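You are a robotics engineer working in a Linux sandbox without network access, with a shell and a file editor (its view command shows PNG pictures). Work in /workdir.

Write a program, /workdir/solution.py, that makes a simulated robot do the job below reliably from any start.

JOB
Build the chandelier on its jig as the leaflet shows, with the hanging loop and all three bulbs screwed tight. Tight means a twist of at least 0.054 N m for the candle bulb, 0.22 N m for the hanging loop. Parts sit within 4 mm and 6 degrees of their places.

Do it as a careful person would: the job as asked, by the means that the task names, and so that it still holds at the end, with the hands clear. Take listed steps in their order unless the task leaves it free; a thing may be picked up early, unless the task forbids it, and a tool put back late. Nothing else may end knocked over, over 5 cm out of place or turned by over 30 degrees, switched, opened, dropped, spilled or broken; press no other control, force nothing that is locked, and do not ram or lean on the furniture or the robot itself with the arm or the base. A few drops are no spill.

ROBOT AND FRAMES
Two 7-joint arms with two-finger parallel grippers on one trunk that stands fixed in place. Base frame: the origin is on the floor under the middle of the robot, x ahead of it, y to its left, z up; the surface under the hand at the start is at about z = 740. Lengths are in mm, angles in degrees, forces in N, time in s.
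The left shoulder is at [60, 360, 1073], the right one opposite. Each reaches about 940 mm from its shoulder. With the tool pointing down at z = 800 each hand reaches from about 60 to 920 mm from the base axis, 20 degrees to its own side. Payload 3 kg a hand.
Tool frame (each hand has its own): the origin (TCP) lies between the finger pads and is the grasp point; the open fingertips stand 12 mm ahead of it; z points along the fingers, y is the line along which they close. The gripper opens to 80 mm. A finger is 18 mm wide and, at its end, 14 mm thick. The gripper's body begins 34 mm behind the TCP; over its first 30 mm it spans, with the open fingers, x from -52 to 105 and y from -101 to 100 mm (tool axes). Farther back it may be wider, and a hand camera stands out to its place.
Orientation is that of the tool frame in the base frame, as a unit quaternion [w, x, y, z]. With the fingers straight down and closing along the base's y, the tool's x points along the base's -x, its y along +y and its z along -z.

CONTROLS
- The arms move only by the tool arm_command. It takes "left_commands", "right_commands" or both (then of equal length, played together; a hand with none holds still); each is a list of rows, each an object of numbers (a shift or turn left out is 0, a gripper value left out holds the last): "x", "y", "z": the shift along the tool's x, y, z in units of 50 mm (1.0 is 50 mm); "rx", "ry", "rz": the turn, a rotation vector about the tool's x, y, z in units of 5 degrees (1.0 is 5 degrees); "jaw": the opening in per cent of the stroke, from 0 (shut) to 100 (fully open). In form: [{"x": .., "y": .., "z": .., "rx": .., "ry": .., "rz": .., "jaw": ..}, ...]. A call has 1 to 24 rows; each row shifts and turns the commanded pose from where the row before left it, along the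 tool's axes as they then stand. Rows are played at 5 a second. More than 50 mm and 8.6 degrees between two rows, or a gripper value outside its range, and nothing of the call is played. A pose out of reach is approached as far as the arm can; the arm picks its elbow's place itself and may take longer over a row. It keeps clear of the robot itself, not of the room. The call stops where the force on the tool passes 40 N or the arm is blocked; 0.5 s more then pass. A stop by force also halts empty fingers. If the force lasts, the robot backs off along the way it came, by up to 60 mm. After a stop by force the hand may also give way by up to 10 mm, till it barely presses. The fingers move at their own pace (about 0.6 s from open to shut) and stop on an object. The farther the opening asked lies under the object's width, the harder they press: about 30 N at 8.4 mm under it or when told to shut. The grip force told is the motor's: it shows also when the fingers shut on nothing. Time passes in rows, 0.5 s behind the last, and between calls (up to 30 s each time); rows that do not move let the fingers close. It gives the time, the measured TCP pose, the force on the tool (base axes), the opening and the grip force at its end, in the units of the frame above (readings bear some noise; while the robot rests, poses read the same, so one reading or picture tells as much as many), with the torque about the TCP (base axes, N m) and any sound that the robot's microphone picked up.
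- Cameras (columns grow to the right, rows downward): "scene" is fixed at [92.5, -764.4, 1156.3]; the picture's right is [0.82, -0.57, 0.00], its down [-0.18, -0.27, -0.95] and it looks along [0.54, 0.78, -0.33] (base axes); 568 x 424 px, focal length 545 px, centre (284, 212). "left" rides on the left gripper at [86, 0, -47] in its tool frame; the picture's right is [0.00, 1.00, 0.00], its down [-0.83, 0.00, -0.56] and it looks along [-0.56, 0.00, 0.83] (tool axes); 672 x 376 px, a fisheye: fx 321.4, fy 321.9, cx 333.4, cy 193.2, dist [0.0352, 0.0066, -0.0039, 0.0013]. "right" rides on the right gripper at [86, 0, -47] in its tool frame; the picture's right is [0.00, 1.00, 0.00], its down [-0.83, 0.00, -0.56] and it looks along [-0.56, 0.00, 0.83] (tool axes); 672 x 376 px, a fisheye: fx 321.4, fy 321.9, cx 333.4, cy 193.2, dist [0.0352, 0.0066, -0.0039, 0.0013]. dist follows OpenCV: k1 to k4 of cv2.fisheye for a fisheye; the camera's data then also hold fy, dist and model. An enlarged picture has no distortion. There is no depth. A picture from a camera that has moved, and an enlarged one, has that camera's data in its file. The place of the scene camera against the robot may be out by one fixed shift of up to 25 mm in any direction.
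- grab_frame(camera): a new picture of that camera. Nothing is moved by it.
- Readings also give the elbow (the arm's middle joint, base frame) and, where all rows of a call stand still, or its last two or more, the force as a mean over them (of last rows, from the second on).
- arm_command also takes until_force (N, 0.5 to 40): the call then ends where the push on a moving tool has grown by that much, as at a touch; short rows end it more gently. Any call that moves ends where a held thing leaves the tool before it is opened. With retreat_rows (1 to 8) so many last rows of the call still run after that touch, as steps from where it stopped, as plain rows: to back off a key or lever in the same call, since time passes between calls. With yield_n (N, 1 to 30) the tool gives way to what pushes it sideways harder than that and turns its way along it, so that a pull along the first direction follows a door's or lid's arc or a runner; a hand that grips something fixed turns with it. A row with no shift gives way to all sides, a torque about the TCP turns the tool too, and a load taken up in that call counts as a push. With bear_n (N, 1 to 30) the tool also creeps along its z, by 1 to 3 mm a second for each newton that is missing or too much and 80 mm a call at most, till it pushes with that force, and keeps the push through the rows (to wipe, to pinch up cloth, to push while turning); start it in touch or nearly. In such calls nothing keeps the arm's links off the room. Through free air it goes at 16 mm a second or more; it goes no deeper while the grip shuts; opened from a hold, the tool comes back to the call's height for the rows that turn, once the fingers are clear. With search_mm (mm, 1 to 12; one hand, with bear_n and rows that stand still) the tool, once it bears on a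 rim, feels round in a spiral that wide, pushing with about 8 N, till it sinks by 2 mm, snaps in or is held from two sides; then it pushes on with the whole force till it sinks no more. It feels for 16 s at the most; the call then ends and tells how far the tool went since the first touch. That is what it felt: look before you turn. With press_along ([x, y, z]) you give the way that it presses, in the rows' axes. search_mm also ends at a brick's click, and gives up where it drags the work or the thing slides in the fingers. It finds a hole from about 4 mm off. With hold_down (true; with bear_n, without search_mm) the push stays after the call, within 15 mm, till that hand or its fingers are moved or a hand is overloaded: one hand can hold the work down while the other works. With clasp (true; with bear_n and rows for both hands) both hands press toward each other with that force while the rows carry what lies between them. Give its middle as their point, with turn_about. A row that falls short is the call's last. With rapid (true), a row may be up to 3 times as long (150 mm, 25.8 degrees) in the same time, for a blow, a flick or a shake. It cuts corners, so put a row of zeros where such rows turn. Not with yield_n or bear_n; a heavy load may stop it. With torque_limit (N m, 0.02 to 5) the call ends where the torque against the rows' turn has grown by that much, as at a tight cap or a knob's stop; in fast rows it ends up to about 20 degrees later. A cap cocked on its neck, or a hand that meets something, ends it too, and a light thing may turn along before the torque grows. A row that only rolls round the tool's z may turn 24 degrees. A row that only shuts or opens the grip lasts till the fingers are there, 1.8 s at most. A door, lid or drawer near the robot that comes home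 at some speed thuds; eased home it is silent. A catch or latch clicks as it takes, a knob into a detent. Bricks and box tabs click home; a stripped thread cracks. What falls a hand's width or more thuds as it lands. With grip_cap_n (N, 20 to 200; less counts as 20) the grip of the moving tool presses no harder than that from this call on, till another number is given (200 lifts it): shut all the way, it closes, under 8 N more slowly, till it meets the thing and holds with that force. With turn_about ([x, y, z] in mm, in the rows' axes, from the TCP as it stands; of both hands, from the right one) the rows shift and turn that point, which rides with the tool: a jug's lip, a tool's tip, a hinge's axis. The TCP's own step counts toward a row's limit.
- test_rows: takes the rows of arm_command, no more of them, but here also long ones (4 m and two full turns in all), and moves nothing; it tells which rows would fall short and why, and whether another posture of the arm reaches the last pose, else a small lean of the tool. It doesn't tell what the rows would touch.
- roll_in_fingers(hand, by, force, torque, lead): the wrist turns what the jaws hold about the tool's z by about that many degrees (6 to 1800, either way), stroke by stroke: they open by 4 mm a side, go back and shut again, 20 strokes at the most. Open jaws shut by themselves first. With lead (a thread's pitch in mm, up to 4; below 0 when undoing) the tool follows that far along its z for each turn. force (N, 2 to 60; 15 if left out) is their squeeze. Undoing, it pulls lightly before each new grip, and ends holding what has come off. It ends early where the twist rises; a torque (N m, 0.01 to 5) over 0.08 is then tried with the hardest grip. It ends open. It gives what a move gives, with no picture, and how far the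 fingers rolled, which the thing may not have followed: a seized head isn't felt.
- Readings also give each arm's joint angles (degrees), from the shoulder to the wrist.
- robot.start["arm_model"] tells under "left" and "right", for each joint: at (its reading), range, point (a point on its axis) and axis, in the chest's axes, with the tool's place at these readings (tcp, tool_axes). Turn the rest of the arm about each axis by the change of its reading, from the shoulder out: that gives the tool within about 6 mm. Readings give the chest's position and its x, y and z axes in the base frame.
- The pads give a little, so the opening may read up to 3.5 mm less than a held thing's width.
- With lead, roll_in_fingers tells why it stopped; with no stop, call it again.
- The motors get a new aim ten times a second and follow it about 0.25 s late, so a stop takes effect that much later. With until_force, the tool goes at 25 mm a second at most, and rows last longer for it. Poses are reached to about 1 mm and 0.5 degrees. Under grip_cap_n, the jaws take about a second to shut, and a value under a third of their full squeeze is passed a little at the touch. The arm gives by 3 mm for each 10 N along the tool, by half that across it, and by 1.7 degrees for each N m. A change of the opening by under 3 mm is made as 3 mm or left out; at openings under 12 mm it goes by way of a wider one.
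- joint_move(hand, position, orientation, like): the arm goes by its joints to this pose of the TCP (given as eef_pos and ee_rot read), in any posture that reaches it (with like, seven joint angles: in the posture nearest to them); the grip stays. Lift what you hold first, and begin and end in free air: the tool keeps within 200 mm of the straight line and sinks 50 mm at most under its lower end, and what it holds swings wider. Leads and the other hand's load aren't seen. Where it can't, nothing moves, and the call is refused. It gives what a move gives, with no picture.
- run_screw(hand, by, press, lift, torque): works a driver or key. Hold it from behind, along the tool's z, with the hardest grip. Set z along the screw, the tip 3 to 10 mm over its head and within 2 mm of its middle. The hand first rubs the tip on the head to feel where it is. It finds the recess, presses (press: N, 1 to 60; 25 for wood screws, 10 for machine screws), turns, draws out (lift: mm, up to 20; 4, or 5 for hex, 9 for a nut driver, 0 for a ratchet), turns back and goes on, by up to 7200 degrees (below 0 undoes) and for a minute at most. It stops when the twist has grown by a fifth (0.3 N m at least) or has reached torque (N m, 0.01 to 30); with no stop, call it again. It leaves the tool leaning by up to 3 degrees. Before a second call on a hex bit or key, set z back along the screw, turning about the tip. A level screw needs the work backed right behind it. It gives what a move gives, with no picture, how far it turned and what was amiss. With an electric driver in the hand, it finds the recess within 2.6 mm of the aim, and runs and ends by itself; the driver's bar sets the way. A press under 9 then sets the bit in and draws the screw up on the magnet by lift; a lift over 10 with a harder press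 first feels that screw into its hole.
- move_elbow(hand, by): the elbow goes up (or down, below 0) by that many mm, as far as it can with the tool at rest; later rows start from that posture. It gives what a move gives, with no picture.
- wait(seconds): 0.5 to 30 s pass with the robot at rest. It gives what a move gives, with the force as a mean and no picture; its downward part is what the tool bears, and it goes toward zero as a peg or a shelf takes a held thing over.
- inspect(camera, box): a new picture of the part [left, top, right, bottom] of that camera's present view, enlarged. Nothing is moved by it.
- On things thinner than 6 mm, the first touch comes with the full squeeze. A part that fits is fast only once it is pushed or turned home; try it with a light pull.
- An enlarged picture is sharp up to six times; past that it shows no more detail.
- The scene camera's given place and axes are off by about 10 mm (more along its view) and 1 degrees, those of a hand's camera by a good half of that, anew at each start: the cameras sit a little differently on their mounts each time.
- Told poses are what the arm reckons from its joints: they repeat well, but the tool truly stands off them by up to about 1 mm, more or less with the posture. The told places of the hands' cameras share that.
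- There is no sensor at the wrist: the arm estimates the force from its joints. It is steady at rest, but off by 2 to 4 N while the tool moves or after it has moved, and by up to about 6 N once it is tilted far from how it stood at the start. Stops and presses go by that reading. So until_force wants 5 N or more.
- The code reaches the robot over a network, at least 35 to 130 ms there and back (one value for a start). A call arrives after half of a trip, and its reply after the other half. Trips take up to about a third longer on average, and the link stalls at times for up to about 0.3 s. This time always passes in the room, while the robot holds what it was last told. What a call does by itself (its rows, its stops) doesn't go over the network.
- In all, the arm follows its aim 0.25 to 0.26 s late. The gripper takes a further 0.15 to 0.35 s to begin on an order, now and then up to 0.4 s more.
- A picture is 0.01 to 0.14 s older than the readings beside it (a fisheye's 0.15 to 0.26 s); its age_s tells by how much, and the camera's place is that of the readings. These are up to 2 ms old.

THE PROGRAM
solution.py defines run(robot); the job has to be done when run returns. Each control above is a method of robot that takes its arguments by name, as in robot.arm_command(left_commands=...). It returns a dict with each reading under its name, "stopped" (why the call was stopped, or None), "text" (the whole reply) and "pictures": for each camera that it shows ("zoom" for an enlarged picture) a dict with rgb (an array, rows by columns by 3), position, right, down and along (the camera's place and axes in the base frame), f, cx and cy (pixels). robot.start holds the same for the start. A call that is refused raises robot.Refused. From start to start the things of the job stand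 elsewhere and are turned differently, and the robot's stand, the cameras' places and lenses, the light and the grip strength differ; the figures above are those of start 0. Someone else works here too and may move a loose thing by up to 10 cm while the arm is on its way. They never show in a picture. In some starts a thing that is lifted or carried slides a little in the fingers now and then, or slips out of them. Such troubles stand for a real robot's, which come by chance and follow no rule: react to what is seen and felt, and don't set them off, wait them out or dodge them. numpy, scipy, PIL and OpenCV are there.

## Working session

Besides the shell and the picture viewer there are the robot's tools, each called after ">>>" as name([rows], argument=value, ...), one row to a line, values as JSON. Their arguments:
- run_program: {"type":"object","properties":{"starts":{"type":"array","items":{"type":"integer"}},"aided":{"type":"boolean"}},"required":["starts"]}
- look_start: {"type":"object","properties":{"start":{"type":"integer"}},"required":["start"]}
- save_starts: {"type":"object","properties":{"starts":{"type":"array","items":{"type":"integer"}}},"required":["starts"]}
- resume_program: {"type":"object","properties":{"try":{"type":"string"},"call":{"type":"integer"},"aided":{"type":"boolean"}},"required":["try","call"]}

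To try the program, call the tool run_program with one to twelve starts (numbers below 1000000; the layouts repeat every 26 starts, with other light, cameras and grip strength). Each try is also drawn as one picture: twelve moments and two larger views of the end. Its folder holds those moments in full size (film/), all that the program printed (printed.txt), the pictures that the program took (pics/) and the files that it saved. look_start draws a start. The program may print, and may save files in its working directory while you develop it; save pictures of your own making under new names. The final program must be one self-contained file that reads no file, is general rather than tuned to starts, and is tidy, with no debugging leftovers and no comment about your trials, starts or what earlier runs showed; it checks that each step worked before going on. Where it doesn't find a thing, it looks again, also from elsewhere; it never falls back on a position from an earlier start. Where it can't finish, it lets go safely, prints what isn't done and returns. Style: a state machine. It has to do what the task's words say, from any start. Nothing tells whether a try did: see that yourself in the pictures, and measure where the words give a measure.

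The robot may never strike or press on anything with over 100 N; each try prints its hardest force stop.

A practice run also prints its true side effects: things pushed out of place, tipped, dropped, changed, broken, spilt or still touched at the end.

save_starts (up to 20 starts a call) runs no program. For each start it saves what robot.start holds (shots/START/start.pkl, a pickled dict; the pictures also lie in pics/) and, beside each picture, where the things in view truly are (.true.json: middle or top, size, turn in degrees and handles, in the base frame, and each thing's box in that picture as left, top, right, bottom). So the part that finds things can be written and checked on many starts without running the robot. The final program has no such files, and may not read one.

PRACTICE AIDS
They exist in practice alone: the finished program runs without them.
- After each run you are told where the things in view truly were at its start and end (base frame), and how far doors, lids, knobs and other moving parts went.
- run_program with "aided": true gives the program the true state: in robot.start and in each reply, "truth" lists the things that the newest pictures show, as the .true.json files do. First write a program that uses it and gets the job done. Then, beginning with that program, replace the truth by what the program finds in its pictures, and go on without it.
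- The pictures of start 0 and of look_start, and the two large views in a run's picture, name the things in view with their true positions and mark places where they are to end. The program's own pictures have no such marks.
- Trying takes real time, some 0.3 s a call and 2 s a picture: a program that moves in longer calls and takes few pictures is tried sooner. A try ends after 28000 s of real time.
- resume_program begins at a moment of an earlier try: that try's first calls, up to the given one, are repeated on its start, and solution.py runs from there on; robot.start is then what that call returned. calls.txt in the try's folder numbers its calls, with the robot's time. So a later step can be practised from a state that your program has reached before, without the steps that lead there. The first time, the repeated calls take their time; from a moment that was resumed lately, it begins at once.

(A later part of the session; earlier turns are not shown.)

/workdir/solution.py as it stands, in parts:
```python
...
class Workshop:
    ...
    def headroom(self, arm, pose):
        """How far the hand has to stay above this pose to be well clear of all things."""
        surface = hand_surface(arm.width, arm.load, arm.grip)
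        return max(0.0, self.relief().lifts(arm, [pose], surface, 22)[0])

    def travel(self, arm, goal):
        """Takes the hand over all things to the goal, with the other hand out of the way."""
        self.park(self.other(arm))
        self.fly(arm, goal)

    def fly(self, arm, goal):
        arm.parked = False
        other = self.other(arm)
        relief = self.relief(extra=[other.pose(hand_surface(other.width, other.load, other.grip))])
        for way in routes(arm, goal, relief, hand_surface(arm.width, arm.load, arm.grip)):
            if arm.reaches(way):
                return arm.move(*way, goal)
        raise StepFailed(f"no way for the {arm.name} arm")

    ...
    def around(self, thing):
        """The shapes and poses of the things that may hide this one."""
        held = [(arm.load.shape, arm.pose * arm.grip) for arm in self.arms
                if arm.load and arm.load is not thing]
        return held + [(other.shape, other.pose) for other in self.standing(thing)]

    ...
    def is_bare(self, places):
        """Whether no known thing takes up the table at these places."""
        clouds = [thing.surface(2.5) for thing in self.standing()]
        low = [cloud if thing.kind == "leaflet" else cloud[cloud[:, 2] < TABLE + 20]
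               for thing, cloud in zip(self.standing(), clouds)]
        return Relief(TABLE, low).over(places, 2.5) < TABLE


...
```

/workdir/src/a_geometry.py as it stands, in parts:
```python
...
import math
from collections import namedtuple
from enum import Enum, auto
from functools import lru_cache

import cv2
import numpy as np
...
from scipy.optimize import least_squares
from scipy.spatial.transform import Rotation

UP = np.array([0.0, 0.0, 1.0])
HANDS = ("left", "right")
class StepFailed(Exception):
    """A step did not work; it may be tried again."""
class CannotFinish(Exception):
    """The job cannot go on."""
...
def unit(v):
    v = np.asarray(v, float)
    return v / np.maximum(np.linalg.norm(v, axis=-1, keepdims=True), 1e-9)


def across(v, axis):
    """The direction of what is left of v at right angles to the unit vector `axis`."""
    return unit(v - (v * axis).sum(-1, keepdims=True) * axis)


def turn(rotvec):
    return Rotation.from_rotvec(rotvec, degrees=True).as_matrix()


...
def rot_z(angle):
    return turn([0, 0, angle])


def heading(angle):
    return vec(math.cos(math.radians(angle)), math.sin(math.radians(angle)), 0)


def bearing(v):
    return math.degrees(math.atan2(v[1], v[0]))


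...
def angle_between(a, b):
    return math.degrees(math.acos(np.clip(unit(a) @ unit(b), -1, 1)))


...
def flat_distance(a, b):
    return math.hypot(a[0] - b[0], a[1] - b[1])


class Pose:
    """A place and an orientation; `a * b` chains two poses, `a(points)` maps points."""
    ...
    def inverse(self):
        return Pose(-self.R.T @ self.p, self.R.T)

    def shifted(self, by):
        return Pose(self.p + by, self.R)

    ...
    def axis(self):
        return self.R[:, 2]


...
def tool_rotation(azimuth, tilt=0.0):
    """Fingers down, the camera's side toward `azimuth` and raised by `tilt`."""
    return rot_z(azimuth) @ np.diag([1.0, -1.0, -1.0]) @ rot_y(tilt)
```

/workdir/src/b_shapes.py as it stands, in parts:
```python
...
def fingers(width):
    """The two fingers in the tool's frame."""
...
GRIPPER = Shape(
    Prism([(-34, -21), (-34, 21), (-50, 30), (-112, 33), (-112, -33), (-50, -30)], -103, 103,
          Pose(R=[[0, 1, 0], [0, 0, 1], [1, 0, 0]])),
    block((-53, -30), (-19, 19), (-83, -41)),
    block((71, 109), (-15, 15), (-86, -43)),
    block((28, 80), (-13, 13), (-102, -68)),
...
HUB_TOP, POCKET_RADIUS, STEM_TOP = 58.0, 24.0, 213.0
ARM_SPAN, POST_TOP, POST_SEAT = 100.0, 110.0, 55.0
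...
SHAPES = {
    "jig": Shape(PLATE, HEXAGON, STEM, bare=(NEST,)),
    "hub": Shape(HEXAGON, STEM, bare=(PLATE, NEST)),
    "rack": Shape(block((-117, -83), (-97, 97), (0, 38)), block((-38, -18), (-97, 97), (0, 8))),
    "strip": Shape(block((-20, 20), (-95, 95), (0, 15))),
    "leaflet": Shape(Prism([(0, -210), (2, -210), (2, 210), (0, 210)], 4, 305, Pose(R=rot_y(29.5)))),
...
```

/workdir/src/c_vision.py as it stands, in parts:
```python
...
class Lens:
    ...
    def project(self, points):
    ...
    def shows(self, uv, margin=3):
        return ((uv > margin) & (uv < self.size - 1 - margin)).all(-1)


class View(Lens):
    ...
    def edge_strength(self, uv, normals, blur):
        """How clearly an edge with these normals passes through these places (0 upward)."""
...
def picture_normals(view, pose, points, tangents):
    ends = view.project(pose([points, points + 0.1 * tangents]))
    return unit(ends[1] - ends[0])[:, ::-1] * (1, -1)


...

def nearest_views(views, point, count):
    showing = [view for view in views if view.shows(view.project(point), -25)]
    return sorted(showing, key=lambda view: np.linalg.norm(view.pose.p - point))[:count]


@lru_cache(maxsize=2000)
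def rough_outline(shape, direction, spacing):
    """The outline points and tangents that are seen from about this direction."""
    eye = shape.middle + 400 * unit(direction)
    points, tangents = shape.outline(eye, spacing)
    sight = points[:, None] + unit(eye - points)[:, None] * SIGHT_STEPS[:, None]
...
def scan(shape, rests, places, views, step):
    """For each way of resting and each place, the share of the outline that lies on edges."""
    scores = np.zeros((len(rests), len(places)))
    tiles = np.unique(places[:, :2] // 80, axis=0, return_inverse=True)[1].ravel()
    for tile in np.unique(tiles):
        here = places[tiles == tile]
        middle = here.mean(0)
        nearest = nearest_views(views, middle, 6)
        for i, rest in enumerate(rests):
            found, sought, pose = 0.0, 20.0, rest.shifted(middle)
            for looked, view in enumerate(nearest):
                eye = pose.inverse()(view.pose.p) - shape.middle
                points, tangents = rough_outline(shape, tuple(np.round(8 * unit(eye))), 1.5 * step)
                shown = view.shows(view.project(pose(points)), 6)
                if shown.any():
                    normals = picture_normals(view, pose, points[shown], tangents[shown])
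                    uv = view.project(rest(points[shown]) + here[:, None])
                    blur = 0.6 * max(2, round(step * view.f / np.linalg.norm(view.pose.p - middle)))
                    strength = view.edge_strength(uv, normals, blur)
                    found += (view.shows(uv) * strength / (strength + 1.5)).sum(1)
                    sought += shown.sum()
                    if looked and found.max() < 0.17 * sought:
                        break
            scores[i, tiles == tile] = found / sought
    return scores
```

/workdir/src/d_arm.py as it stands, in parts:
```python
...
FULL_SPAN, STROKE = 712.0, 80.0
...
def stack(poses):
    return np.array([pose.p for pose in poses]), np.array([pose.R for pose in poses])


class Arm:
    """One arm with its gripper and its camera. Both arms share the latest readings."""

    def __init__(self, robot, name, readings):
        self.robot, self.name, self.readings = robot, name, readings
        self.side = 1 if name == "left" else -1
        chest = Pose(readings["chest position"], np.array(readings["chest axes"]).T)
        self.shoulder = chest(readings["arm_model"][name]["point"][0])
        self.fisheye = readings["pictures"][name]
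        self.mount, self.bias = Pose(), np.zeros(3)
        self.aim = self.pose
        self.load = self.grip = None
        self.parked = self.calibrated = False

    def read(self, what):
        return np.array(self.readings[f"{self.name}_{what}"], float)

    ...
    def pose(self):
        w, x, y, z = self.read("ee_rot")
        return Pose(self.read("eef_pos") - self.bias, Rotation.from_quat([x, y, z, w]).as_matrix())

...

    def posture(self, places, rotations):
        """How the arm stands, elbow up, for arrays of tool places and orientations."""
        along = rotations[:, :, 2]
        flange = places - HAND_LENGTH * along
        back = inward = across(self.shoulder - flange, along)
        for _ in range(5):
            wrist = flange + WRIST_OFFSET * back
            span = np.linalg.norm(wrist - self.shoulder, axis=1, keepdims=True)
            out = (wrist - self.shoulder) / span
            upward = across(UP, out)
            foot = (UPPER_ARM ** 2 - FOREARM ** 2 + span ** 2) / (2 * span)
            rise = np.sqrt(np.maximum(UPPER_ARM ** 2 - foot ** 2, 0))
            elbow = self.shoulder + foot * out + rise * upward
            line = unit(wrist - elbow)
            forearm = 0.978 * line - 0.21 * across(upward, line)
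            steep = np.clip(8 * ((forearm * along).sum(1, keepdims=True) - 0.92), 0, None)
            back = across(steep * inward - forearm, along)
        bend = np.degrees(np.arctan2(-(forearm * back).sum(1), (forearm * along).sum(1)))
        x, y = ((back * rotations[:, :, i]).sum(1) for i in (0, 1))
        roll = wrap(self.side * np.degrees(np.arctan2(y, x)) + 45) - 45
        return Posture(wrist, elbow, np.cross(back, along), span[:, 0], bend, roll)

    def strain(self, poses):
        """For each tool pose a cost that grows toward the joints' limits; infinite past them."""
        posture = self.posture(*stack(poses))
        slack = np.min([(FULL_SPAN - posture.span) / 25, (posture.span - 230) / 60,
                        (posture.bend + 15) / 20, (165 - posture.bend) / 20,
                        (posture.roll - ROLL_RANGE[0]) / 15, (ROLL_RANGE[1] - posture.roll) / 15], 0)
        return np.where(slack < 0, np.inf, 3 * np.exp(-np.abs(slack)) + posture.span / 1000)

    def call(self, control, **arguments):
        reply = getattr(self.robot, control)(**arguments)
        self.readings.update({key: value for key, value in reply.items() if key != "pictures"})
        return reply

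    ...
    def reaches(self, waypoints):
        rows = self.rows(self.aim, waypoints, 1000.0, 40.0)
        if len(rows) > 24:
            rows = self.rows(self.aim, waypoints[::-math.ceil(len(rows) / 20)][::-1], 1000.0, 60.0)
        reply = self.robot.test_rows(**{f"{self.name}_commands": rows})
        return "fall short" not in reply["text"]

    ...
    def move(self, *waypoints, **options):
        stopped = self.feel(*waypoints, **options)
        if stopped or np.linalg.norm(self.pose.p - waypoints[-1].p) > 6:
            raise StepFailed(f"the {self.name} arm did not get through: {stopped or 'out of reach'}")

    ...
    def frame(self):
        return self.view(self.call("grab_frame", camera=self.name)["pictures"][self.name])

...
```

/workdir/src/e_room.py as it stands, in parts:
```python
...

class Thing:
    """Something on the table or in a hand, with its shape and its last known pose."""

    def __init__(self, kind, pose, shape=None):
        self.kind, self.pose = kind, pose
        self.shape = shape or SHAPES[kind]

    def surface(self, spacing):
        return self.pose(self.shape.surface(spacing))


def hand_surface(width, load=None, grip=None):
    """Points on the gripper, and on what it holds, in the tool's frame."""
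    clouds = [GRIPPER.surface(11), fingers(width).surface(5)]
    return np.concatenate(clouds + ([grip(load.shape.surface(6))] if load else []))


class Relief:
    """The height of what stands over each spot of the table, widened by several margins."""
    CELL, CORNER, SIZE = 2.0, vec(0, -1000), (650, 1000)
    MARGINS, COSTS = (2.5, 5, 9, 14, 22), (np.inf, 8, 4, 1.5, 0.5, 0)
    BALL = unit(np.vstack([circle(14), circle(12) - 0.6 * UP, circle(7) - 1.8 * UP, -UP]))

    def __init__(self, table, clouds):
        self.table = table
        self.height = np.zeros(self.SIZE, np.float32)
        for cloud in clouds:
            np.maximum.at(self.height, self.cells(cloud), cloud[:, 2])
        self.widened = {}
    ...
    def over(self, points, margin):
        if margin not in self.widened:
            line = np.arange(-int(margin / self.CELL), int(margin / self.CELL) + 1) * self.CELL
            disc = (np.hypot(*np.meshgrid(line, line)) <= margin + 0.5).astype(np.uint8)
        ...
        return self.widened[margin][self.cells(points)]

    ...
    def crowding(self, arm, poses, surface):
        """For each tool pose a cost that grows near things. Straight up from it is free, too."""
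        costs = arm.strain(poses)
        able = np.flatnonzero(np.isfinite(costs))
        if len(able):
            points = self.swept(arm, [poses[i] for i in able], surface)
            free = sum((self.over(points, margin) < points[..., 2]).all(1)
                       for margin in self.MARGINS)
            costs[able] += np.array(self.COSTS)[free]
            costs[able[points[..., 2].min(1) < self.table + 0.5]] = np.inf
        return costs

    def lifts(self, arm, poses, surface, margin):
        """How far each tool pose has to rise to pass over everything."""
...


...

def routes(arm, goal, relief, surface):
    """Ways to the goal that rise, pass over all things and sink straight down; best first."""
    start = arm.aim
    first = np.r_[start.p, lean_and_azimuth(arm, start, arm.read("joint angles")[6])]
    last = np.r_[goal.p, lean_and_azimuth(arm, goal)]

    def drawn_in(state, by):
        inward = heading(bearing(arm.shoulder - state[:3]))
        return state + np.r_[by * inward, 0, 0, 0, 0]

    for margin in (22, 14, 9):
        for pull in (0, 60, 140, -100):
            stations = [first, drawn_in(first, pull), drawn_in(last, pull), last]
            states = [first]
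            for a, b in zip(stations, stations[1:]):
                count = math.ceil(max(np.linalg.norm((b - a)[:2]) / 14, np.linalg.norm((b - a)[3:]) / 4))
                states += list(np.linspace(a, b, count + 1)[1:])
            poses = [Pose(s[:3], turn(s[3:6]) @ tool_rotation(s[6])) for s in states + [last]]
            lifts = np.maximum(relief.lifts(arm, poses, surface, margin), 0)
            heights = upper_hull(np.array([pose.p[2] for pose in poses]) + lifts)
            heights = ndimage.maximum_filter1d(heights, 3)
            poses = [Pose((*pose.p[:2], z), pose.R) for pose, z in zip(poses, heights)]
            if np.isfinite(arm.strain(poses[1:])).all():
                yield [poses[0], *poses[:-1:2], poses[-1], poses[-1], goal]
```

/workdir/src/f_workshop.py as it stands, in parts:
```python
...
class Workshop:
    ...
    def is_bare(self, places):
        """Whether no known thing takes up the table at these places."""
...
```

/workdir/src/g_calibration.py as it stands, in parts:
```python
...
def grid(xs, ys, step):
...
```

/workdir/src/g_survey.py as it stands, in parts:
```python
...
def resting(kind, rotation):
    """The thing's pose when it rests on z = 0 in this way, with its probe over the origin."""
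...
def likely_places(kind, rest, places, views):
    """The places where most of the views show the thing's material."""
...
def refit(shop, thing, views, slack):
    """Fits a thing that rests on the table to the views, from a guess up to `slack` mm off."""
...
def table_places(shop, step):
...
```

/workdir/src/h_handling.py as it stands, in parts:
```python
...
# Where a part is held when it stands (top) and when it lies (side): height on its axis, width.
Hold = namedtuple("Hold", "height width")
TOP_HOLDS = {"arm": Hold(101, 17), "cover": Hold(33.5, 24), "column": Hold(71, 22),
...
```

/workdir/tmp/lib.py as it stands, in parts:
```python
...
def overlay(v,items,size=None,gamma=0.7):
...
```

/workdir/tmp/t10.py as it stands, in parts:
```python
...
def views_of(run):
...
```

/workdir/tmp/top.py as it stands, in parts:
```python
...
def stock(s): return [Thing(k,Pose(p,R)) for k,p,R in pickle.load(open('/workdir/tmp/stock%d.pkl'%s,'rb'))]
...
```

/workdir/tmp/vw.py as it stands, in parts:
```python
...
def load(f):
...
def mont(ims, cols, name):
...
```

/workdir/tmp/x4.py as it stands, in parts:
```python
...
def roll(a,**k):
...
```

View /workdir/tmp/a.png

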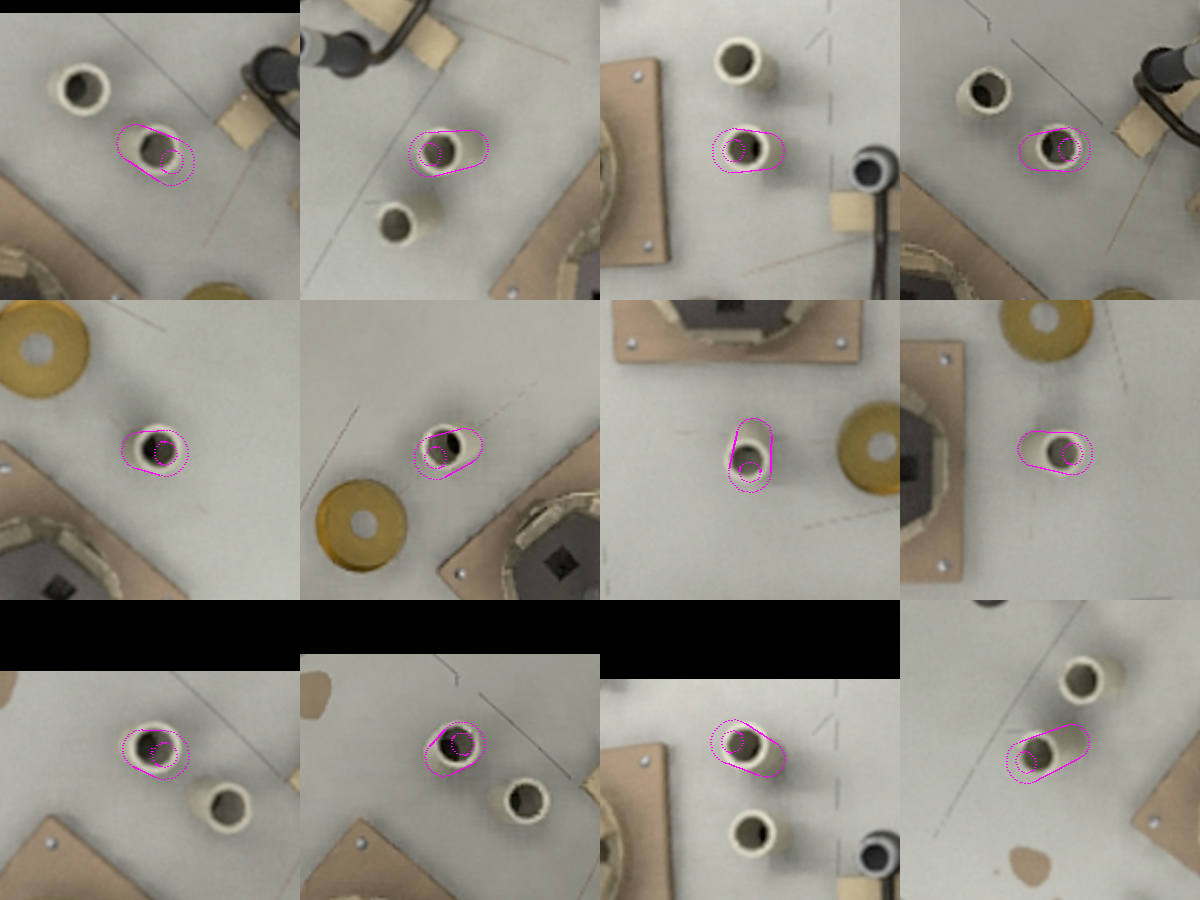

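```bash
cd /workdir/tmp; cat > t12.py <<'E'
from t10 import *
import lib
V,hub=views_of('022_start4'); shop=Workshop(Fake); shop.hub=Thing('hub',hub)
from top import stock
shop.things=[t for t in stock(4) if t.kind in('hub','leaflet','arm','rack','strip','cover','cup','collar')]
P=grid((505,535),(-168,-138),3); rest=resting('column',np.eye(3))
print(shop.is_bare(P).mean(), len(likely_places('column',rest,P,V)), scan(SHAPES['column'],[rest],P,V,3).max())
print([(t.kind,t.pose.p) for t in stock(4) if flat_distance(t.pose.p,(520,-153))<150])
f=refit(shop,Thing('column',Pose((520,-153,740))),V,3); print(f.pose.p,f.score)
ims=[]
for v in nearest_views(V,f.pose.p,8):
    im=overlay(v,[(SHAPES['column'],f.pose)],1344); u=(v.project(f.pose((0,0,37)))*2).astype(int)
    im=np.pad(im,((150,150),(150,150),(0,0)))[max(u[1],0):max(u[1],0)+300,max(u[0],0):max(u[0],0)+300]; ims.append(im)
mont(ims,4,'a.png')
E
python3 t12.py
```

```text
1.0 100 0.6762499665512679
[('strip', array([ 628.19, -232.04,  739.99])), ('loop', array([518.53, -43.45, 756.35])), ('shade', array([ 441.45, -162.01,  739.99]))]
[ 518.13 -154.22  739.99] 0.728938819737836
```

View /workdir/tmp/a.png

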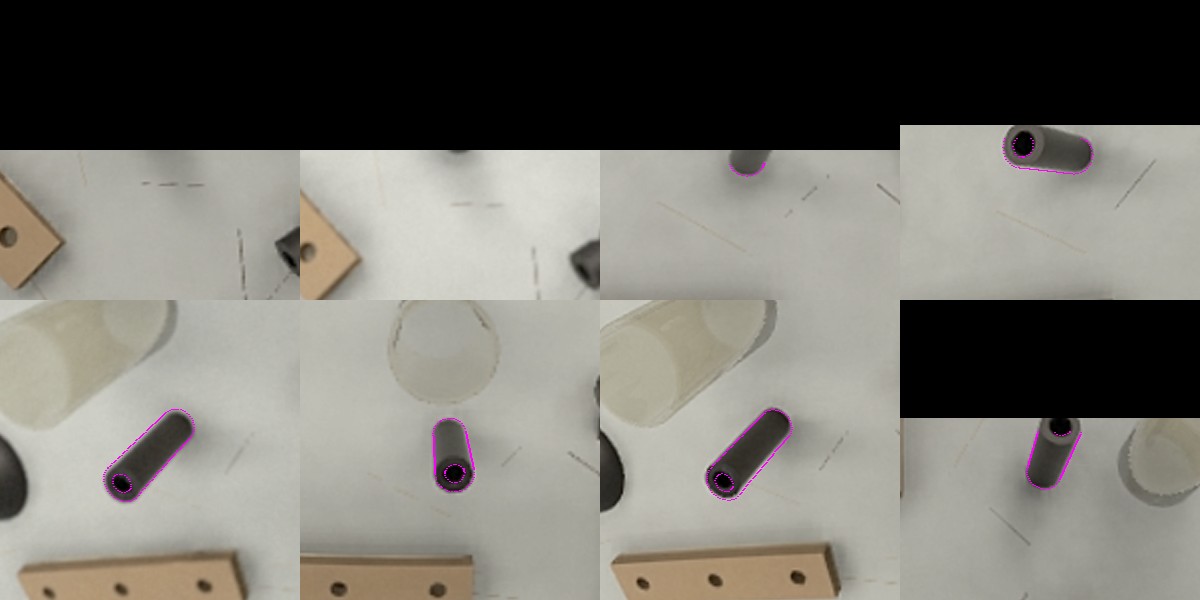

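```bash
cd /workdir; python3 - <<'E'
p='src/c_vision.py'; s=open(p).read()
old=s[s.index("            found, sought, pose = 0.0, 20.0"):s.index("            scores[i, tiles == tile]")]
new='''            found, sought, pose = 0.0, 20.0, rest.shifted(middle)
            for view in nearest:
                eye = pose.inverse()(view.pose.p) - shape.middle
                points, tangents = rough_outline(shape, tuple(np.round(8 * unit(eye))), 1.5 * step)
                uv = view.project(rest(points) + here[:, None])
                blur = 0.6 * max(2, round(step * view.f / np.linalg.norm(view.pose.p - middle)))
                strength = view.edge_strength(uv, picture_normals(view, pose, points, tangents), blur)
                shown = view.shows(uv, 6)
                found += (shown * strength / (strength + 1.5)).sum(1)
                sought += shown.sum(1)
                if view is not nearest[0] and (found + 5 < 0.18 * sought).all():
                    break
'''
s=s.replace(old,new)
old=s[s.index("def nearest_views"):s.index("@lru_cache(maxsize=2000)")]
new='''def nearest_views(views, point, count):
    """The views that show the point from nearest by; those with it near their edge come later."""
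    def remoteness(view):
        return np.linalg.norm(view.pose.p - point) + 120 * (not view.shows(view.project(point), 25))

    return sorted((view for view in views if view.shows(view.project(point), -25)),
                  key=remoteness)[:count]


'''
s=s.replace(old,new); open(p,'w').write(s)

p='src/e_room.py'; s=open(p).read()
s=s.replace('''    clouds = [GRIPPER.surface(11), fingers(width).surface(5)]''','''    clouds = [GRIPPER.surface(11), fingers(width).surface(5) + 2 * UP]''')
s=s.replace("(np.inf, 8, 4, 1.5, 0.5, 0)","(np.inf, TIGHT, 5, 1.5, 0.5, 0)")
s=s.replace('''class Thing:''','''TIGHT = 40.0


class Thing:''')
s=s.replace('''            costs[able[points[..., 2].min(1) < self.table + 0.5]] = np.inf
        return costs
''','''            gap = np.clip(0.15 * (np.linalg.norm(surface, axis=1) - 50), 0.5, None)
            grounded = (points[:, :len(surface), 2] < self.table + gap).any(1)
            astray = ((points[..., 1] < arm.lane[0]) | (points[..., 1] > arm.lane[1])).any(1)
            costs[able[grounded | astray]] = np.inf
        return costs + arm.misgivings(poses)
''')
open(p,'w').write(s)

p='src/d_arm.py'; s=open(p).read()
s=s.replace('''        self.parked = self.calibrated = False
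''','''        self.parked = self.calibrated = False
        self.lane = (-np.inf, np.inf)
        self.failures = []
''')
s=s.replace('''    def call(self, control''','''    def misgivings(self, poses):
        """For each tool pose a cost for being like those at which a step has failed."""
        places, rotations = stack(poses)
        return sum(6.0 * ((np.linalg.norm(places - failed.p, axis=1) < 25)
                          & ((rotations * failed.R).sum((1, 2)) > 2.8)) for failed in self.failures)

    def call(self, control''')
open(p,'w').write(s)
E
cat > src/f_workshop.py <<'E'
# ---------------------------------------------------------------------------------------------
# The workshop: what is known of the table, and safe travel over it
# ---------------------------------------------------------------------------------------------

TABLE = 740.0
UNSEEN_HEIGHT, TALLEST_PART = 275.0, 112.0
PARKING_OFFSET = 470.0
FIXTURES = ("hub", "rack", "strip", "leaflet")


class Seat:
    """A part's place in the chandelier.

    `offset` is the part's pose on its host, `depth` how far it slides on to get there, and
    `thread` how far it is screwed on from there.
    """

    def __init__(self, kind, host, offset, depth, thread=0.0):
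        self.kind, self.host, self.offset = kind, host, offset
        self.depth, self.thread = depth, thread
        self.part, self.done = None, False

    @property
    def base(self):
        return self.host.thing if isinstance(self.host, Seat) else self.host

    @property
    def goal(self):
        return self.base.pose * self.offset

    @property
    def thing(self):
        """The part that sits here, or a likeness of the one to come."""
        return self.part or Thing(self.kind, self.goal)


def leaflet_steps(hub):
    """All seats in the order of the leaflet; of three alike, the farthest comes first."""
    def on_top(kind, host, height, top, thread=0.0):
        return Seat(kind, host, Pose(UP * (height + thread)), top - height - thread, thread)

    arms = [Seat("arm", hub, Pose((POCKET_RADIUS + ARM_SPAN) * heading(yaw) + 23 * UP, rot_z(yaw)), 20)
            for yaw in (0, 120, 240)]
    arms.sort(key=lambda seat: -seat.goal.p[0])
    stem = [on_top(kind, hub, height, STEM_TOP)
            for kind, height in (("cover", 71.5), ("column", 101.5), ("collar", 176.5))]
    loop = on_top("loop", hub, 200.5, STEM_TOP, 8)
    cups = [on_top("cup", arm, POST_SEAT, POST_TOP) for arm in arms]
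    sleeves = [on_top("sleeve", arm, POST_SEAT + 2, POST_TOP) for arm in arms]
    bulbs = [on_top("bulb", arm, 96, POST_TOP, 8) for arm in arms]
    shades = [on_top("shade", cup, 2, 105) for cup in cups]
    return [*arms, *stem, loop, *cups, *sleeves, *bulbs, *shades]


class Workshop:
    def __init__(self, robot):
        readings = dict(robot.start)
        self.arms = [Arm(robot, name, readings) for name in HANDS]
        self.things, self.seats = [], []
        self.hub = self.area = None
        self.floor = TABLE + UNSEEN_HEIGHT

    def lay_out(self):
        """Sets what follows from the survey: the seats, the table's extent and the arms' lanes."""
        self.seats = leaflet_steps(self.hub)
        self.floor = TABLE + TALLEST_PART
        self.area = Delaunay([thing.pose.p[:2] for thing in self.things])
        left, right = self.arms
        wall = max(left.shoulder[1] + 120, *(part.pose.p[1] + 140 for part in self.loose()))
        left.lane = (self.parking(right).p[1] + 125, wall)
        right.lane = (-np.inf, self.parking(left).p[1] - 125)

    def other(self, arm):
        return self.arms[1 - self.arms.index(arm)]

    def of_kind(self, kind):
        return [thing for thing in self.things if thing.kind == kind]

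    def standing(self, *without):
        held = [arm.load for arm in self.arms]
        return [thing for thing in self.things if thing not in without and thing not in held]

    def loose(self):
        seated = [seat.part for seat in self.seats]
        return [thing for thing in self.standing(*seated) if thing.kind not in FIXTURES]

    def around(self, thing):
        """The shapes and poses of the things that may hide this one."""
        held = [(arm.load.shape, arm.pose * arm.grip) for arm in self.arms
                if arm.load and arm.load is not thing]
        return held + [(other.shape, other.pose) for other in self.standing(thing)]

    def is_bare(self, places):
        """Whether no known thing takes up the table at these places."""
        clouds = [thing.surface(2.5) for thing in self.standing()]
        low = [cloud if thing.kind == "leaflet" else cloud[cloud[:, 2] < TABLE + 20]
               for thing, cloud in zip(self.standing(), clouds)]
        return Relief(TABLE, low).over(places, 2.5) < TABLE

    def relief(self, *extra):
        return Relief(self.floor, [*(thing.surface(2.5) for thing in self.standing()), *extra])

    def headroom(self, arm, pose):
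        """How far the hand has to stay above this pose to be well clear of all things."""
        return max(0.0, self.relief().lifts(arm, [pose], arm.surface(), 22)[0])

    def parking(self, arm):
        aside = self.hub.pose.p[1] + PARKING_OFFSET * arm.side if self.hub else 300 * arm.side
        return Pose((300, aside, TABLE + 340), tool_rotation(180))

    def park(self, arm):
        if not arm.parked:
            self.fly(arm, self.parking(arm))
            arm.parked = True

    def travel(self, arm, goal):
        """Takes the hand over all things to the goal, with the other hand out of the way."""
        self.park(self.other(arm))
        self.fly(arm, goal)

    def fly(self, arm, goal, mind_other=True):
        arm.parked = False
        other = self.other(arm)
        relief = self.relief(other.pose(other.surface())) if mind_other else self.relief()
        for way in routes(arm, goal, relief):
            if arm.reaches([*way, goal]):
                arm.move(*way, goal.shifted(UP * min(70, way[-1].p[2] - goal.p[2])))
                return arm.move(goal, goal, shift=20)
        raise StepFailed(f"no way for the {arm.name} arm")
E
python3 - <<'E'
p='/workdir/src/e_room.py'; s=open(p).read()
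hs=s[s.index("def hand_surface"):s.index("class Relief")]
s=s.replace(hs,'')
s=s.replace("def routes(arm, goal, relief, surface):\n    \"\"\"Ways to the goal that rise, pass over all things and sink straight down; best first.\"\"\"\n    start = arm.aim\n","def routes(arm, goal, relief):\n    \"\"\"Ways that rise, pass over all things and end straight above the goal; best first.\"\"\"\n    start, surface = arm.aim, arm.surface()\n")
s=s.replace("yield [poses[0], *poses[:-1:2], poses[-1], poses[-1], goal]","yield [poses[0], *poses[:-1:2], poses[-1], poses[-1]]")
open(p,'w').write(s)
p='/workdir/src/d_arm.py'; s=open(p).read()
s=s.replace('''class Arm:''','''@lru_cache(maxsize=None)
def hand_surface(width):
    """Points on the gripper, in the tool's frame."""
    return np.concatenate([GRIPPER.surface(11), fingers(width).surface(5) + 2 * UP])


class Arm:''')
s=s.replace('''    def posture(self''','''    def surface(self):
        """Points on the gripper and on what it holds, in the tool's frame."""
        held = [self.grip(self.load.shape.surface(6))] if self.load else []
        return np.concatenate([hand_surface(round(self.width)), *held])

    def posture(self''')
open(p,'w').write(s)
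p='/workdir/src/a_geometry.py'; s=open(p).read()
s=s.replace("from scipy.spatial.transform","from scipy.spatial import Delaunay\nfrom scipy.spatial.transform")
open(p,'w').write(s)
E
rm src/h_handling.py; cat > src/h_planning.py <<'E'
# ---------------------------------------------------------------------------------------------
# Planning: which hand takes which part, how, and where to
# ---------------------------------------------------------------------------------------------

# Where a part is held: the height on its axis, and its width there. A standing part is held by
# its top. A lying one is held near its foot to be passed on, or by its body to be put aside.
Hold = namedtuple("Hold", "height width")
TOP_HOLDS = {"arm": Hold(101, 17), "cover": Hold(33.5, 24), "column": Hold(71, 22),
             "collar": Hold(14, 36), "loop": Hold(33, 34), "cup": Hold(15, 60),
             "sleeve": Hold(42, 25), "bulb": Hold(42, 32), "shade": Hold(96, 54)}
FOOT_HOLDS = {"arm": Hold(68, 17), "column": Hold(30, 22), "loop": Hold(7, 25),
              "sleeve": Hold(12, 25), "bulb": Hold(6, 11), "shade": Hold(55, 54)}
BODY_HOLDS = {**FOOT_HOLDS, "bulb": TOP_HOLDS["bulb"]}
AZIMUTHS = range(360, 0, -10)
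TILTS = (0, 10, -10, 20, -20, 30, -30, 45)
TAKING_TILTS = (0, 10)
TILT_COST, DROP_COST = 0.06, 0.2

# A grasp: tool poses that all hold a part alike, and the grips in which it can then be seated.
Grasp = namedtuple("Grasp", "cost hold tools grips")
Choice = namedtuple("Choice", "cost tool drop", defaults=(np.inf, None, 0.0))
# A plan: `arm` takes `part` at `tool`, and `placer` brings it in `grip` to a seat or to a spot.
Plan = namedtuple("Plan", "cost part arm hold tool placer grip spot",
                  defaults=(np.inf, *[None] * 7))


def opening_for(hold):
    return min(hold.width + 18, STROKE)


def is_upright(part):
    return part.pose.axis[2] > 0.9


def cheapest(options, default):
    return min(options, key=lambda option: option.cost, default=default)


def best_of(costs, tools, drops=None):
    best = int(np.argmin(costs))
    return Choice(costs[best], tools[best], 0.0 if drops is None else drops[best])


@lru_cache(maxsize=None)
def top_grip(kind, azimuth, tilt):
    """The pose, in the tool's frame, of a part that is held by its top."""
    fingertips = hand_surface(0)[len(GRIPPER.surface(11)):] @ tool_rotation(0, tilt).T
    height = max(TOP_HOLDS[kind].height, 2 - fingertips[:, 2].min())
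    return Pose(UP * height, tool_rotation(azimuth, tilt)).inverse()


def rising_way(tool):
    """The most upward direction that stays midway between the fingers."""
    return across(UP, tool.R[:, 1])


def side_tool(part, hold, flip, tilt, lean):
    """The tool pose that holds a lying part, with the fingertips clear of the table."""
    azimuth = bearing(-part.pose.axis) + flip
    tool = Pose(part.pose(UP * hold.height), turn(lean * heading(azimuth)) @ tool_rotation(azimuth, tilt))
    fingertips = tool(hand_surface(opening_for(hold))[len(GRIPPER.surface(11)):])
    way = rising_way(tool)
    return tool.shifted(way * max(0, TABLE + 1.5 - fingertips[:, 2].min()) / way[2])


def grasps(part):
    kind = part.kind
    if is_upright(part):
        groups = {"arm": ([90], [270]), "loop": ([0, 180],)}.get(kind, (AZIMUTHS,))
        stand = Pose(part.pose.p, rot_z(bearing(part.pose.R[:, 0])))
        for tilt in TILTS:
            for azimuths in groups:
                tools = [stand * top_grip(kind, azimuth, tilt).inverse() for azimuth in azimuths]
                yield Grasp(TILT_COST * abs(tilt), TOP_HOLDS[kind], tools,
                            [top_grip(kind, azimuths[0], tilt)])
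    elif kind in FOOT_HOLDS:
        under = 90 * round(bearing(-part.pose.R[2]) / 90) if kind == "arm" else 0
        grips = [top_grip(kind, under, tilt) for tilt in TAKING_TILTS]
        for tilt in (0, -12, -24):
            yield Grasp(TILT_COST * abs(tilt), FOOT_HOLDS[kind],
                        [side_tool(part, FOOT_HOLDS[kind], 0, tilt, 0)], grips)
        for flip, tilt, lean in product((0, 180), (0, 15, -15, 30, -30), (0, 12, -12, 24, -24)):
            yield Grasp(TILT_COST * (abs(tilt) + 3 * abs(lean)), BODY_HOLDS[kind],
                        [side_tool(part, BODY_HOLDS[kind], flip, tilt, lean)], [])


def free_turns(costs):
    """For each step of a clockwise round, how many steps on from it are roomy as well."""
    ahead = np.array([np.roll(costs < 8, -step) for step in range(len(costs))])
    return np.maximum(np.cumprod(ahead, 0).sum(0) - 1, 0)


class Scene:
    """The table as it is or as it will be, for costing the hand's poses."""

    def __init__(self, shop, things, seat=None):
        self.shop, self.seat = shop, seat
        self.relief = Relief(TABLE, [thing.surface(2.5) for thing in things])
        self.seatings = {}
        if seat:
            under = [thing for thing in things if flat_distance(thing.pose.p, seat.goal.p) < 6]
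            self.under = Relief(0, [thing.surface(2) for thing in under])
            self.around = Relief(TABLE, [thing.surface(2.5) for thing in things if thing not in under])

    def holding(self, arm, hold, tools):
        """The best of these tool poses for taking a part up or putting it down."""
        costs = self.relief.crowding(arm, tools, hand_surface(opening_for(hold)))
        raised = [tool.shifted(UP * (TALLEST_PART + 25)) for tool in tools]
        return best_of(costs + 0.2 * arm.strain(raised), tools)

    def seating(self, arm, grip):
        """The best tool pose for the part in its seat, and how far short of it to let go."""
        if (arm, grip) not in self.seatings:
            seat, surface = self.seat, hand_surface(opening_for(TOP_HOLDS[self.seat.kind]))
            tools = [seat.goal * Pose(R=rot_z(azimuth)) * grip.inverse()
                     for azimuth in ([0] if seat.kind == "arm" else AZIMUTHS)]
            drops = np.maximum(self.under.lifts(arm, tools, surface, 3), 0)
            lowest = [tool.shifted(UP * drop) for tool, drop in zip(tools, drops)]
            costs = self.around.crowding(arm, lowest, surface)
            if seat.thread:
                costs = costs + 60 / (1 + free_turns(costs))
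            costs += DROP_COST * drops + 0.2 * arm.strain([tool.shifted(UP * (seat.depth + 45))
                                                           for tool in tools])
            costs[drops > np.clip(seat.depth - 25, 0, 30)] = np.inf
            self.seatings[arm, grip] = best_of(costs, tools, drops)
        return self.seatings[arm, grip]

    def picks(self, part):
        """For each hand and each grasp, the best plan for just taking the part up."""
        for grasp, arm in product(grasps(part), self.shop.arms):
            pick = self.holding(arm, grasp.hold, grasp.tools)
            if np.isfinite(pick.cost):
                yield Plan(grasp.cost + pick.cost, part, arm, grasp.hold, pick.tool, arm)

    def delivery(self, part):
        """The best plan for bringing the part straight to the seat."""
        best = Plan()
        for grasp, arm in product(grasps(part), self.shop.arms):
            placer = arm if is_upright(part) else self.shop.other(arm)
            for grip in grasp.grips:
                cost = grasp.cost + self.seating(placer, grip).cost
                if cost < best.cost:
                    pick = self.holding(arm, grasp.hold, grasp.tools)
                    if cost + pick.cost < best.cost:
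                        best = Plan(cost + pick.cost, part, arm, grasp.hold, pick.tool, placer, grip)
        return best


class Planner:
    def __init__(self, shop):
        self.shop = shop
        self.verdicts = {}
        self.moves = Counter()

    def scene(self, *without, seat=None):
        return Scene(self.shop, self.shop.standing(*without), seat)

    def built_before(self, seat):
        """The fixtures, and the chandelier as it stands when this seat's turn comes."""
        earlier = self.shop.seats[:self.shop.seats.index(seat)]
        fixtures = [thing for thing in self.shop.things if thing.kind in FIXTURES]
        return fixtures + [each.thing for each in earlier]

    def open_seats(self, kind):
        return [seat for seat in self.shop.seats if seat.kind == kind and not seat.done]

    def footprint(self):
        return Relief(TABLE, [seat.thing.surface(2.5) for seat in self.shop.seats])

    def in_the_way(self, part):
        """Whether the growing chandelier would touch the part, or shut the hands out from it."""
        if self.verdicts.get(part, (None,))[0] is not part.pose:
            covered = self.footprint().over(part.surface(6), 9).max() > TABLE
            future = Scene(self.shop, self.built_before(self.open_seats(part.kind)[-1]))
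            shut_in = not any(plan.cost < TIGHT for plan in future.picks(part))
            self.verdicts[part] = part.pose, covered or shut_in
        return self.verdicts[part][1]

    def spots(self, part):
        """Free spots of the table that the part could go to, with a cost; the best come first."""
        shop = self.shop
        places = table_places(shop, 25)
        places = places[shop.area.find_simplex(places[:, :2]) >= 0]
        taken = shop.standing() + [seat.thing for seat in shop.seats]
        room = cKDTree(np.concatenate([thing.surface(8)[:, :2] for thing in taken if thing is not part]))
        size = np.ptp(part.surface(8)[:, :2], axis=0).max() / 2
        gaps = room.query(places[:, :2])[0] - size
        way = np.linalg.norm(places - part.pose.p, axis=1)
        costs = 0.12 * np.maximum(110 - gaps, 0) + way / 200
        middle = part.pose(part.shape.middle)
        for i in np.argsort(costs):
            if gaps[i] > 25:
                yield costs[i], Pose(part.pose.p + (places[i] - middle) * (1, 1, 0), part.pose.R)

    def putting_aside(self, part, seat, picks, limit):
        """The best plan that leaves the part where it can be fetched from for the seat."""
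        now = self.scene(part)
        later = Scene(self.shop, self.built_before(seat) + self.waiting(seat, part), seat)
        turns = [0] if is_upright(part) else range(0, 360, 30)
        best = Plan()
        for cost, spot in self.spots(part):
            if cost + 12 > best.cost:
                break
            for turned in (spot.turned(rot_z(yaw), spot(part.shape.middle)) for yaw in turns):
                there = cheapest((plan._replace(cost=plan.cost + self.setting(now, plan, turned).cost)
                                  for plan in picks), Plan())
                if there.cost < limit and cost + there.cost + 4 < best.cost:
                    onward = later.delivery(Thing(part.kind, turned)).cost
                    if onward >= TIGHT and self.in_the_way_at(part, turned, later):
                        continue
                    total = cost + there.cost + min(onward, TIGHT)
                    if total < best.cost:
                        best = there._replace(cost=total, spot=turned)
        return best
E
echo
```

```text
(no output)
```

```bash
cd /workdir; python3 - <<'E'
p='src/h_planning.py'; s=open(p).read()
s=s[:s.index("class Planner:")]
s=s.replace('''    def seating(self, arm, grip):''','''    def setting(self, arm, hold, grip, spot):
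        """The best tool pose for putting a part down at the spot."""
        turns = AZIMUTHS if spot.axis[2] > 0.9 and hold is not TOP_HOLDS["arm"] else [0]
        return self.holding(arm, hold, [spot * Pose(R=rot_z(turn)) * grip.inverse() for turn in turns])

    def seating(self, arm, grip):''').replace("rot_z(turn)) * grip.inverse() for turn in turns","rot_z(yaw)) * grip.inverse() for yaw in turns")
s=s.replace('''    def picks(self, part):
        """For each hand and each grasp, the best plan for just taking the part up."""
        for grasp, arm in product(grasps(part), self.shop.arms):
            pick = self.holding(arm, grasp.hold, grasp.tools)
            if np.isfinite(pick.cost):
                yield Plan(grasp.cost + pick.cost, part, arm, grasp.hold, pick.tool, arm)
''','''    def pick(self, part, arms=None):
        """The best plan for just taking the part up."""
        best = Plan()
        for grasp, arm in product(grasps(part), arms or self.shop.arms):
            if grasp.cost + 1 < best.cost:
                pick = self.holding(arm, grasp.hold, grasp.tools)
                if grasp.cost + pick.cost < best.cost:
                    best = Plan(grasp.cost + pick.cost, part, arm, grasp.hold, pick.tool, arm)
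        return best
''')
s+='''class Planner:
    """Chooses the next move: a part to its seat, or a part out of the way or within reach."""
    MOST_MOVES = 4

    def __init__(self, shop):
        self.shop = shop
        self.verdicts = {}
        self.moves = Counter()

    def next_plan(self, seat):
        parts = [part for part in self.shop.loose() if part.kind == seat.kind]
        awkward = [part for part in self.shop.loose() if part not in parts and self.in_the_way(part)]
        plan = next((plan for plan in self.options(seat, parts, awkward) if plan.part), None)
        if plan is None:
            raise CannotFinish(f"no hand can bring a {seat.kind} to its place")
        self.moves[plan.part] += plan.spot is not None
        return plan

    def options(self, seat, parts, awkward):
        """Plans in the order of preference: roomy ones before those that pass close by things."""
        limits = (TIGHT, 3 * TIGHT)
        for limit, part in product(limits, awkward):
            yield self.removal(part, limit)
        direct = cheapest((self.scene([part], seat).delivery(part) for part in parts), Plan())
        for limit in limits:
            if direct.cost < limit:
                yield direct
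            for part in parts:
                yield self.unblocking(part, Scene.delivery, limit, seat)
            for part in parts:
                yield self.removal(part, limit)

    def scene(self, without, seat=None):
        return Scene(self.shop, self.shop.standing(*without), seat)

    def open_seats(self, kind):
        return [seat for seat in self.shop.seats if seat.kind == kind and not seat.done]

    def built_before(self, seat):
        """The fixtures, and the chandelier as it stands when this seat's turn comes."""
        earlier = self.shop.seats[:self.shop.seats.index(seat)]
        fixtures = [thing for thing in self.shop.things if thing.kind in FIXTURES]
        return fixtures + [each.thing for each in earlier]

    def in_the_way(self, part):
        """Whether the growing chandelier would touch the part, or shut the hands out from it."""
        if self.verdicts.get(part, [None])[0] is not part.pose:
            whole = Relief(TABLE, [seat.thing.surface(2.5) for seat in self.shop.seats])
            later = Scene(self.shop, self.built_before(self.open_seats(part.kind)[-1]))
            covered = whole.over(part.surface(6), 9).max() > TABLE
            self.verdicts[part] = part.pose, covered or later.pick(part).cost >= TIGHT
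        return self.verdicts[part][1]

    def removal(self, part, limit):
        """A plan that puts the part aside or else, first, a neighbour that hinders this."""
        plan = self.putting_aside(part, limit)
        return plan if plan.part else self.unblocking(part, Scene.pick, limit)

    def unblocking(self, part, attempt, limit, seat=None):
        """A plan that puts aside a neighbour which hinders the attempt."""
        def works_without(things):
            return attempt(self.scene([part, *things], seat), part).cost < limit

        def distance(thing):
            return min(flat_distance(thing.pose.p, pose.p) for pose in (part.pose, (seat or part).place))

        near = sorted((thing for thing in self.shop.loose() if thing is not part and distance(thing) < 230),
                      key=lambda thing: distance(thing) - thing.surface(8)[:, 2].max())
        if works_without([]) or not works_without(near):
            return Plan()
        for thing in list(near[::-1]):
            if works_without([other for other in near if other is not thing]):
                near.remove(thing)
        return next((plan for thing in near if (plan := self.putting_aside(thing, limit)).part), Plan())

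    def spots(self, part, pose):
        """Free spots of the table for a part that rests in this pose, with costs; best first."""
        shop = self.shop
        places = table_places(shop, 25)
        places = places[shop.area.find_simplex(places[:, :2]) >= 0]
        taken = shop.standing(part) + [seat.thing for seat in shop.seats]
        room = cKDTree(np.concatenate([thing.surface(8)[:, :2] for thing in taken]))
        size = np.ptp(pose(part.shape.surface(8))[:, :2], axis=0).max() / 2
        gaps = room.query(places[:, :2])[0] - size
        shifts = (places - pose(part.shape.middle)) * (1, 1, 0)
        costs = 0.12 * np.maximum(110 - gaps, 0) + np.linalg.norm(shifts, axis=1) / 200
        return [(costs[i], pose.shifted(shifts[i])) for i in np.argsort(costs) if gaps[i] > 25]

    def putting_aside(self, part, limit):
        """The best plan that leaves the part where it can later be fetched from."""
        if self.moves[part] >= self.MOST_MOVES or (part.kind == "arm" and is_upright(part)):
            return Plan()
        now, seat = self.scene([part]), self.open_seats(part.kind)[0]
        picks = [plan for arm in self.shop.arms if (plan := now.pick(part, [arm])).cost < limit]
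        waiting = [each.kind for each in self.shop.seats[self.shop.seats.index(seat):]]
        others = [thing for thing in self.shop.loose() if thing.kind in waiting and thing is not part]
        later = Scene(self.shop, self.built_before(seat) + others, seat)
        best = Plan()
        for cost, spot in self.spots(part, part.pose) if picks else ():
            if cost + 12 > best.cost:
                break
            for yaw, plan in product([0] if is_upright(part) else range(0, 360, 30), picks):
                turned = spot.turned(rot_z(yaw), spot(part.shape.middle))
                grip = plan.tool.inverse() * part.pose
                there = plan.cost + now.setting(plan.arm, plan.hold, grip, turned).cost
                if there < limit and cost + there + 2 < best.cost:
                    onward = later.delivery(Thing(part.kind, turned)).cost
                    if onward < limit and cost + there + onward < best.cost:
                        best = plan._replace(cost=cost + there + onward, spot=turned)
        return best
'''
s=s.replace("for pose in (part.pose, (seat or part).place))","for pose in (part.pose, seat.goal if seat else part.pose))")
s=s.replace('''            return min(flat_distance(thing.pose.p, pose.p) for pose in (part.pose, seat.goal if seat else part.pose))
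''','''            return min(flat_distance(thing.pose.p, place) for place in places)
''').replace('''        def works_without(things):''','''        places = [part.pose.p, seat.goal.p] if seat else [part.pose.p]

        def works_without(things):''')
open(p,'w').write(s)
p='src/a_geometry.py'; s=open(p).read()
s=s.replace("from collections import namedtuple","from collections import Counter, namedtuple").replace("from functools import lru_cache\n","from functools import lru_cache\nfrom itertools import product\n").replace("import Delaunay","import Delaunay, cKDTree")
open(p,'w').write(s)
E
cd tmp; cat > p1.py <<'E'
from top import *
import sys
class Fake: start=pickle.load(open('../shots/0/start.pkl','rb'))
def describe(t): return 'az %.0f tilt %.0f'%(bearing(t.R[:,0]),angle_between(t.axis,-UP))
def sim(s,verbose=False):
    shop=Workshop(Fake); shop.things=stock(s); shop.hub=shop.of_kind('hub')[0]; shop.lay_out(); P=Planner(shop); t0=time.time(); out=[]; worst=0
    for seat in shop.seats:
        while not seat.done:
            t=time.time()
            try: p=P.next_plan(seat)
            except CannotFinish as e:
                print(s,'FAIL',e,[(x.pose.p,bearing(x.pose.axis)) for x in shop.loose() if x.kind==seat.kind],seat.goal.p,' '.join(out),flush=True); return shop
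            worst=max(worst,time.time()-t)
            if verbose: print('  ',p.part.kind,p.part.pose.p,p.arm.name,describe(p.tool),'->',p.placer.name,p.spot.p if p.spot else describe(P.scene([p.part],seat).seating(p.placer,p.grip).tool),'cost %.1f'%p.cost,'%.1fs'%(time.time()-t))
            tl=round(angle_between(p.tool.axis,-UP))
            if p.spot: p.part.pose=p.spot; out.append('(%s%s%d:%d)'%(p.part.kind,p.arm.name[0].upper(),tl,p.cost))
            else: p.part.pose=seat.goal.shifted(-UP*seat.thread); seat.part=p.part; seat.done=True; out.append('%s%s%s:%d'%(p.part.kind[:3],p.arm.name[0].upper(),tl or '',p.cost))
    print(s,'OK %.0fs worst %.0f'%(time.time()-t0,worst),' '.join(out),flush=True); return shop
if __name__=='__main__':
    for s in sys.argv[1:]: sim(int(s),len(sys.argv)==2)
E
python3 p1.py 0
```

```text
   loop [469.47 203.9  756.69] right az -161 tilt 12 -> right [382.18 232.27 756.69] cost 12.8 2.1s
   shade [483.35 -98.61 740.02] left az 160 tilt 0 -> left [ 404.39 -110.24  740.02] cost 12.1 0.5s
   arm [568.46 399.16 747.98] left az -90 tilt 0 -> left az 90 tilt 0 cost 2.5 0.6s
   arm [568.57 258.28 748.1 ] left az 90 tilt 20 -> left az 150 tilt 20 cost 3.2 0.4s
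   arm [568.34 329.17 748.05] left az 90 tilt 0 -> left az 30 tilt 0 cost 2.2 0.3s
   cover [ 675.86 -364.51  739.92] right az 90 tilt 45 -> right az -30 tilt 45 cost 8.0 0.4s
   column [ 373.44 -183.96  739.95] left az 0 tilt 45 -> left az 50 tilt 45 cost 5.7 0.6s
   collar [612.   -81.55 739.98] right az -20 tilt 0 -> right az 0 tilt 0 cost 2.3 0.5s
   loop [382.18 232.27 756.69] right az -161 tilt 0 -> left az -140 tilt 10 cost 3.9 0.3s
   cup [593.21 503.5  740.1 ] left az 70 tilt 10 -> left az 10 tilt 10 cost 4.0 1.2s
   cup [415.37 481.17 740.04] left az -160 tilt 10 -> left az 90 tilt 10 cost 4.0 0.9s
   cup [711.86 139.59 739.98] left az 60 tilt 10 -> left az 60 tilt 10 cost 4.4 0.5s
   sleeve [475.6  328.26 740.07] left az 10 tilt 10 -> left az 20 tilt 10 cost 2.4 1.3s
   sleeve [557.98 207.23 740.  ] left az -110 tilt 20 -> left az 90 tilt 20 cost 3.3 1.0s
   sleeve [409.85 -19.89 740.04] left az 120 tilt 0 -> left az 100 tilt 0 cost 3.4 0.6s
   bulb [ 682.93 -161.13  759.47] right az -116 tilt 0 -> left az 150 tilt 0 cost 4.8 0.6s
   bulb [ 482.17 -358.26  760.94] right az 128 tilt 0 -> left az 120 tilt 10 cost 6.5 0.4s
   bulb [403.55  66.4  759.99] right az -116 tilt 12 -> left az 170 tilt 0 cost 9.8 0.3s
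   shade [ 449.46 -209.24  740.08] left az 120 tilt 0 -> left az 150 tilt 0 cost 1.8 1.2s
   shade [ 404.39 -110.24  740.02] left az 70 tilt 0 -> left az -170 tilt 0 cost 1.7 0.9s
   shade [757.13  25.3  739.96] right az 110 tilt 20 -> right az -40 tilt 20 cost 10.5 0.5s
0 OK 15s worst 2 (loopR12:12) (shadeL0:12) armL:2 armL20:3 armL:2 covR45:7 colL45:5 colR:2 looR:3 cupL10:4 cupL10:4 cupL10:4 sleL10:2 sleL20:3 sleL:3 bulR:4 bulR:6 bulR12:9 shaL:1 shaL:1 shaR20:10
```

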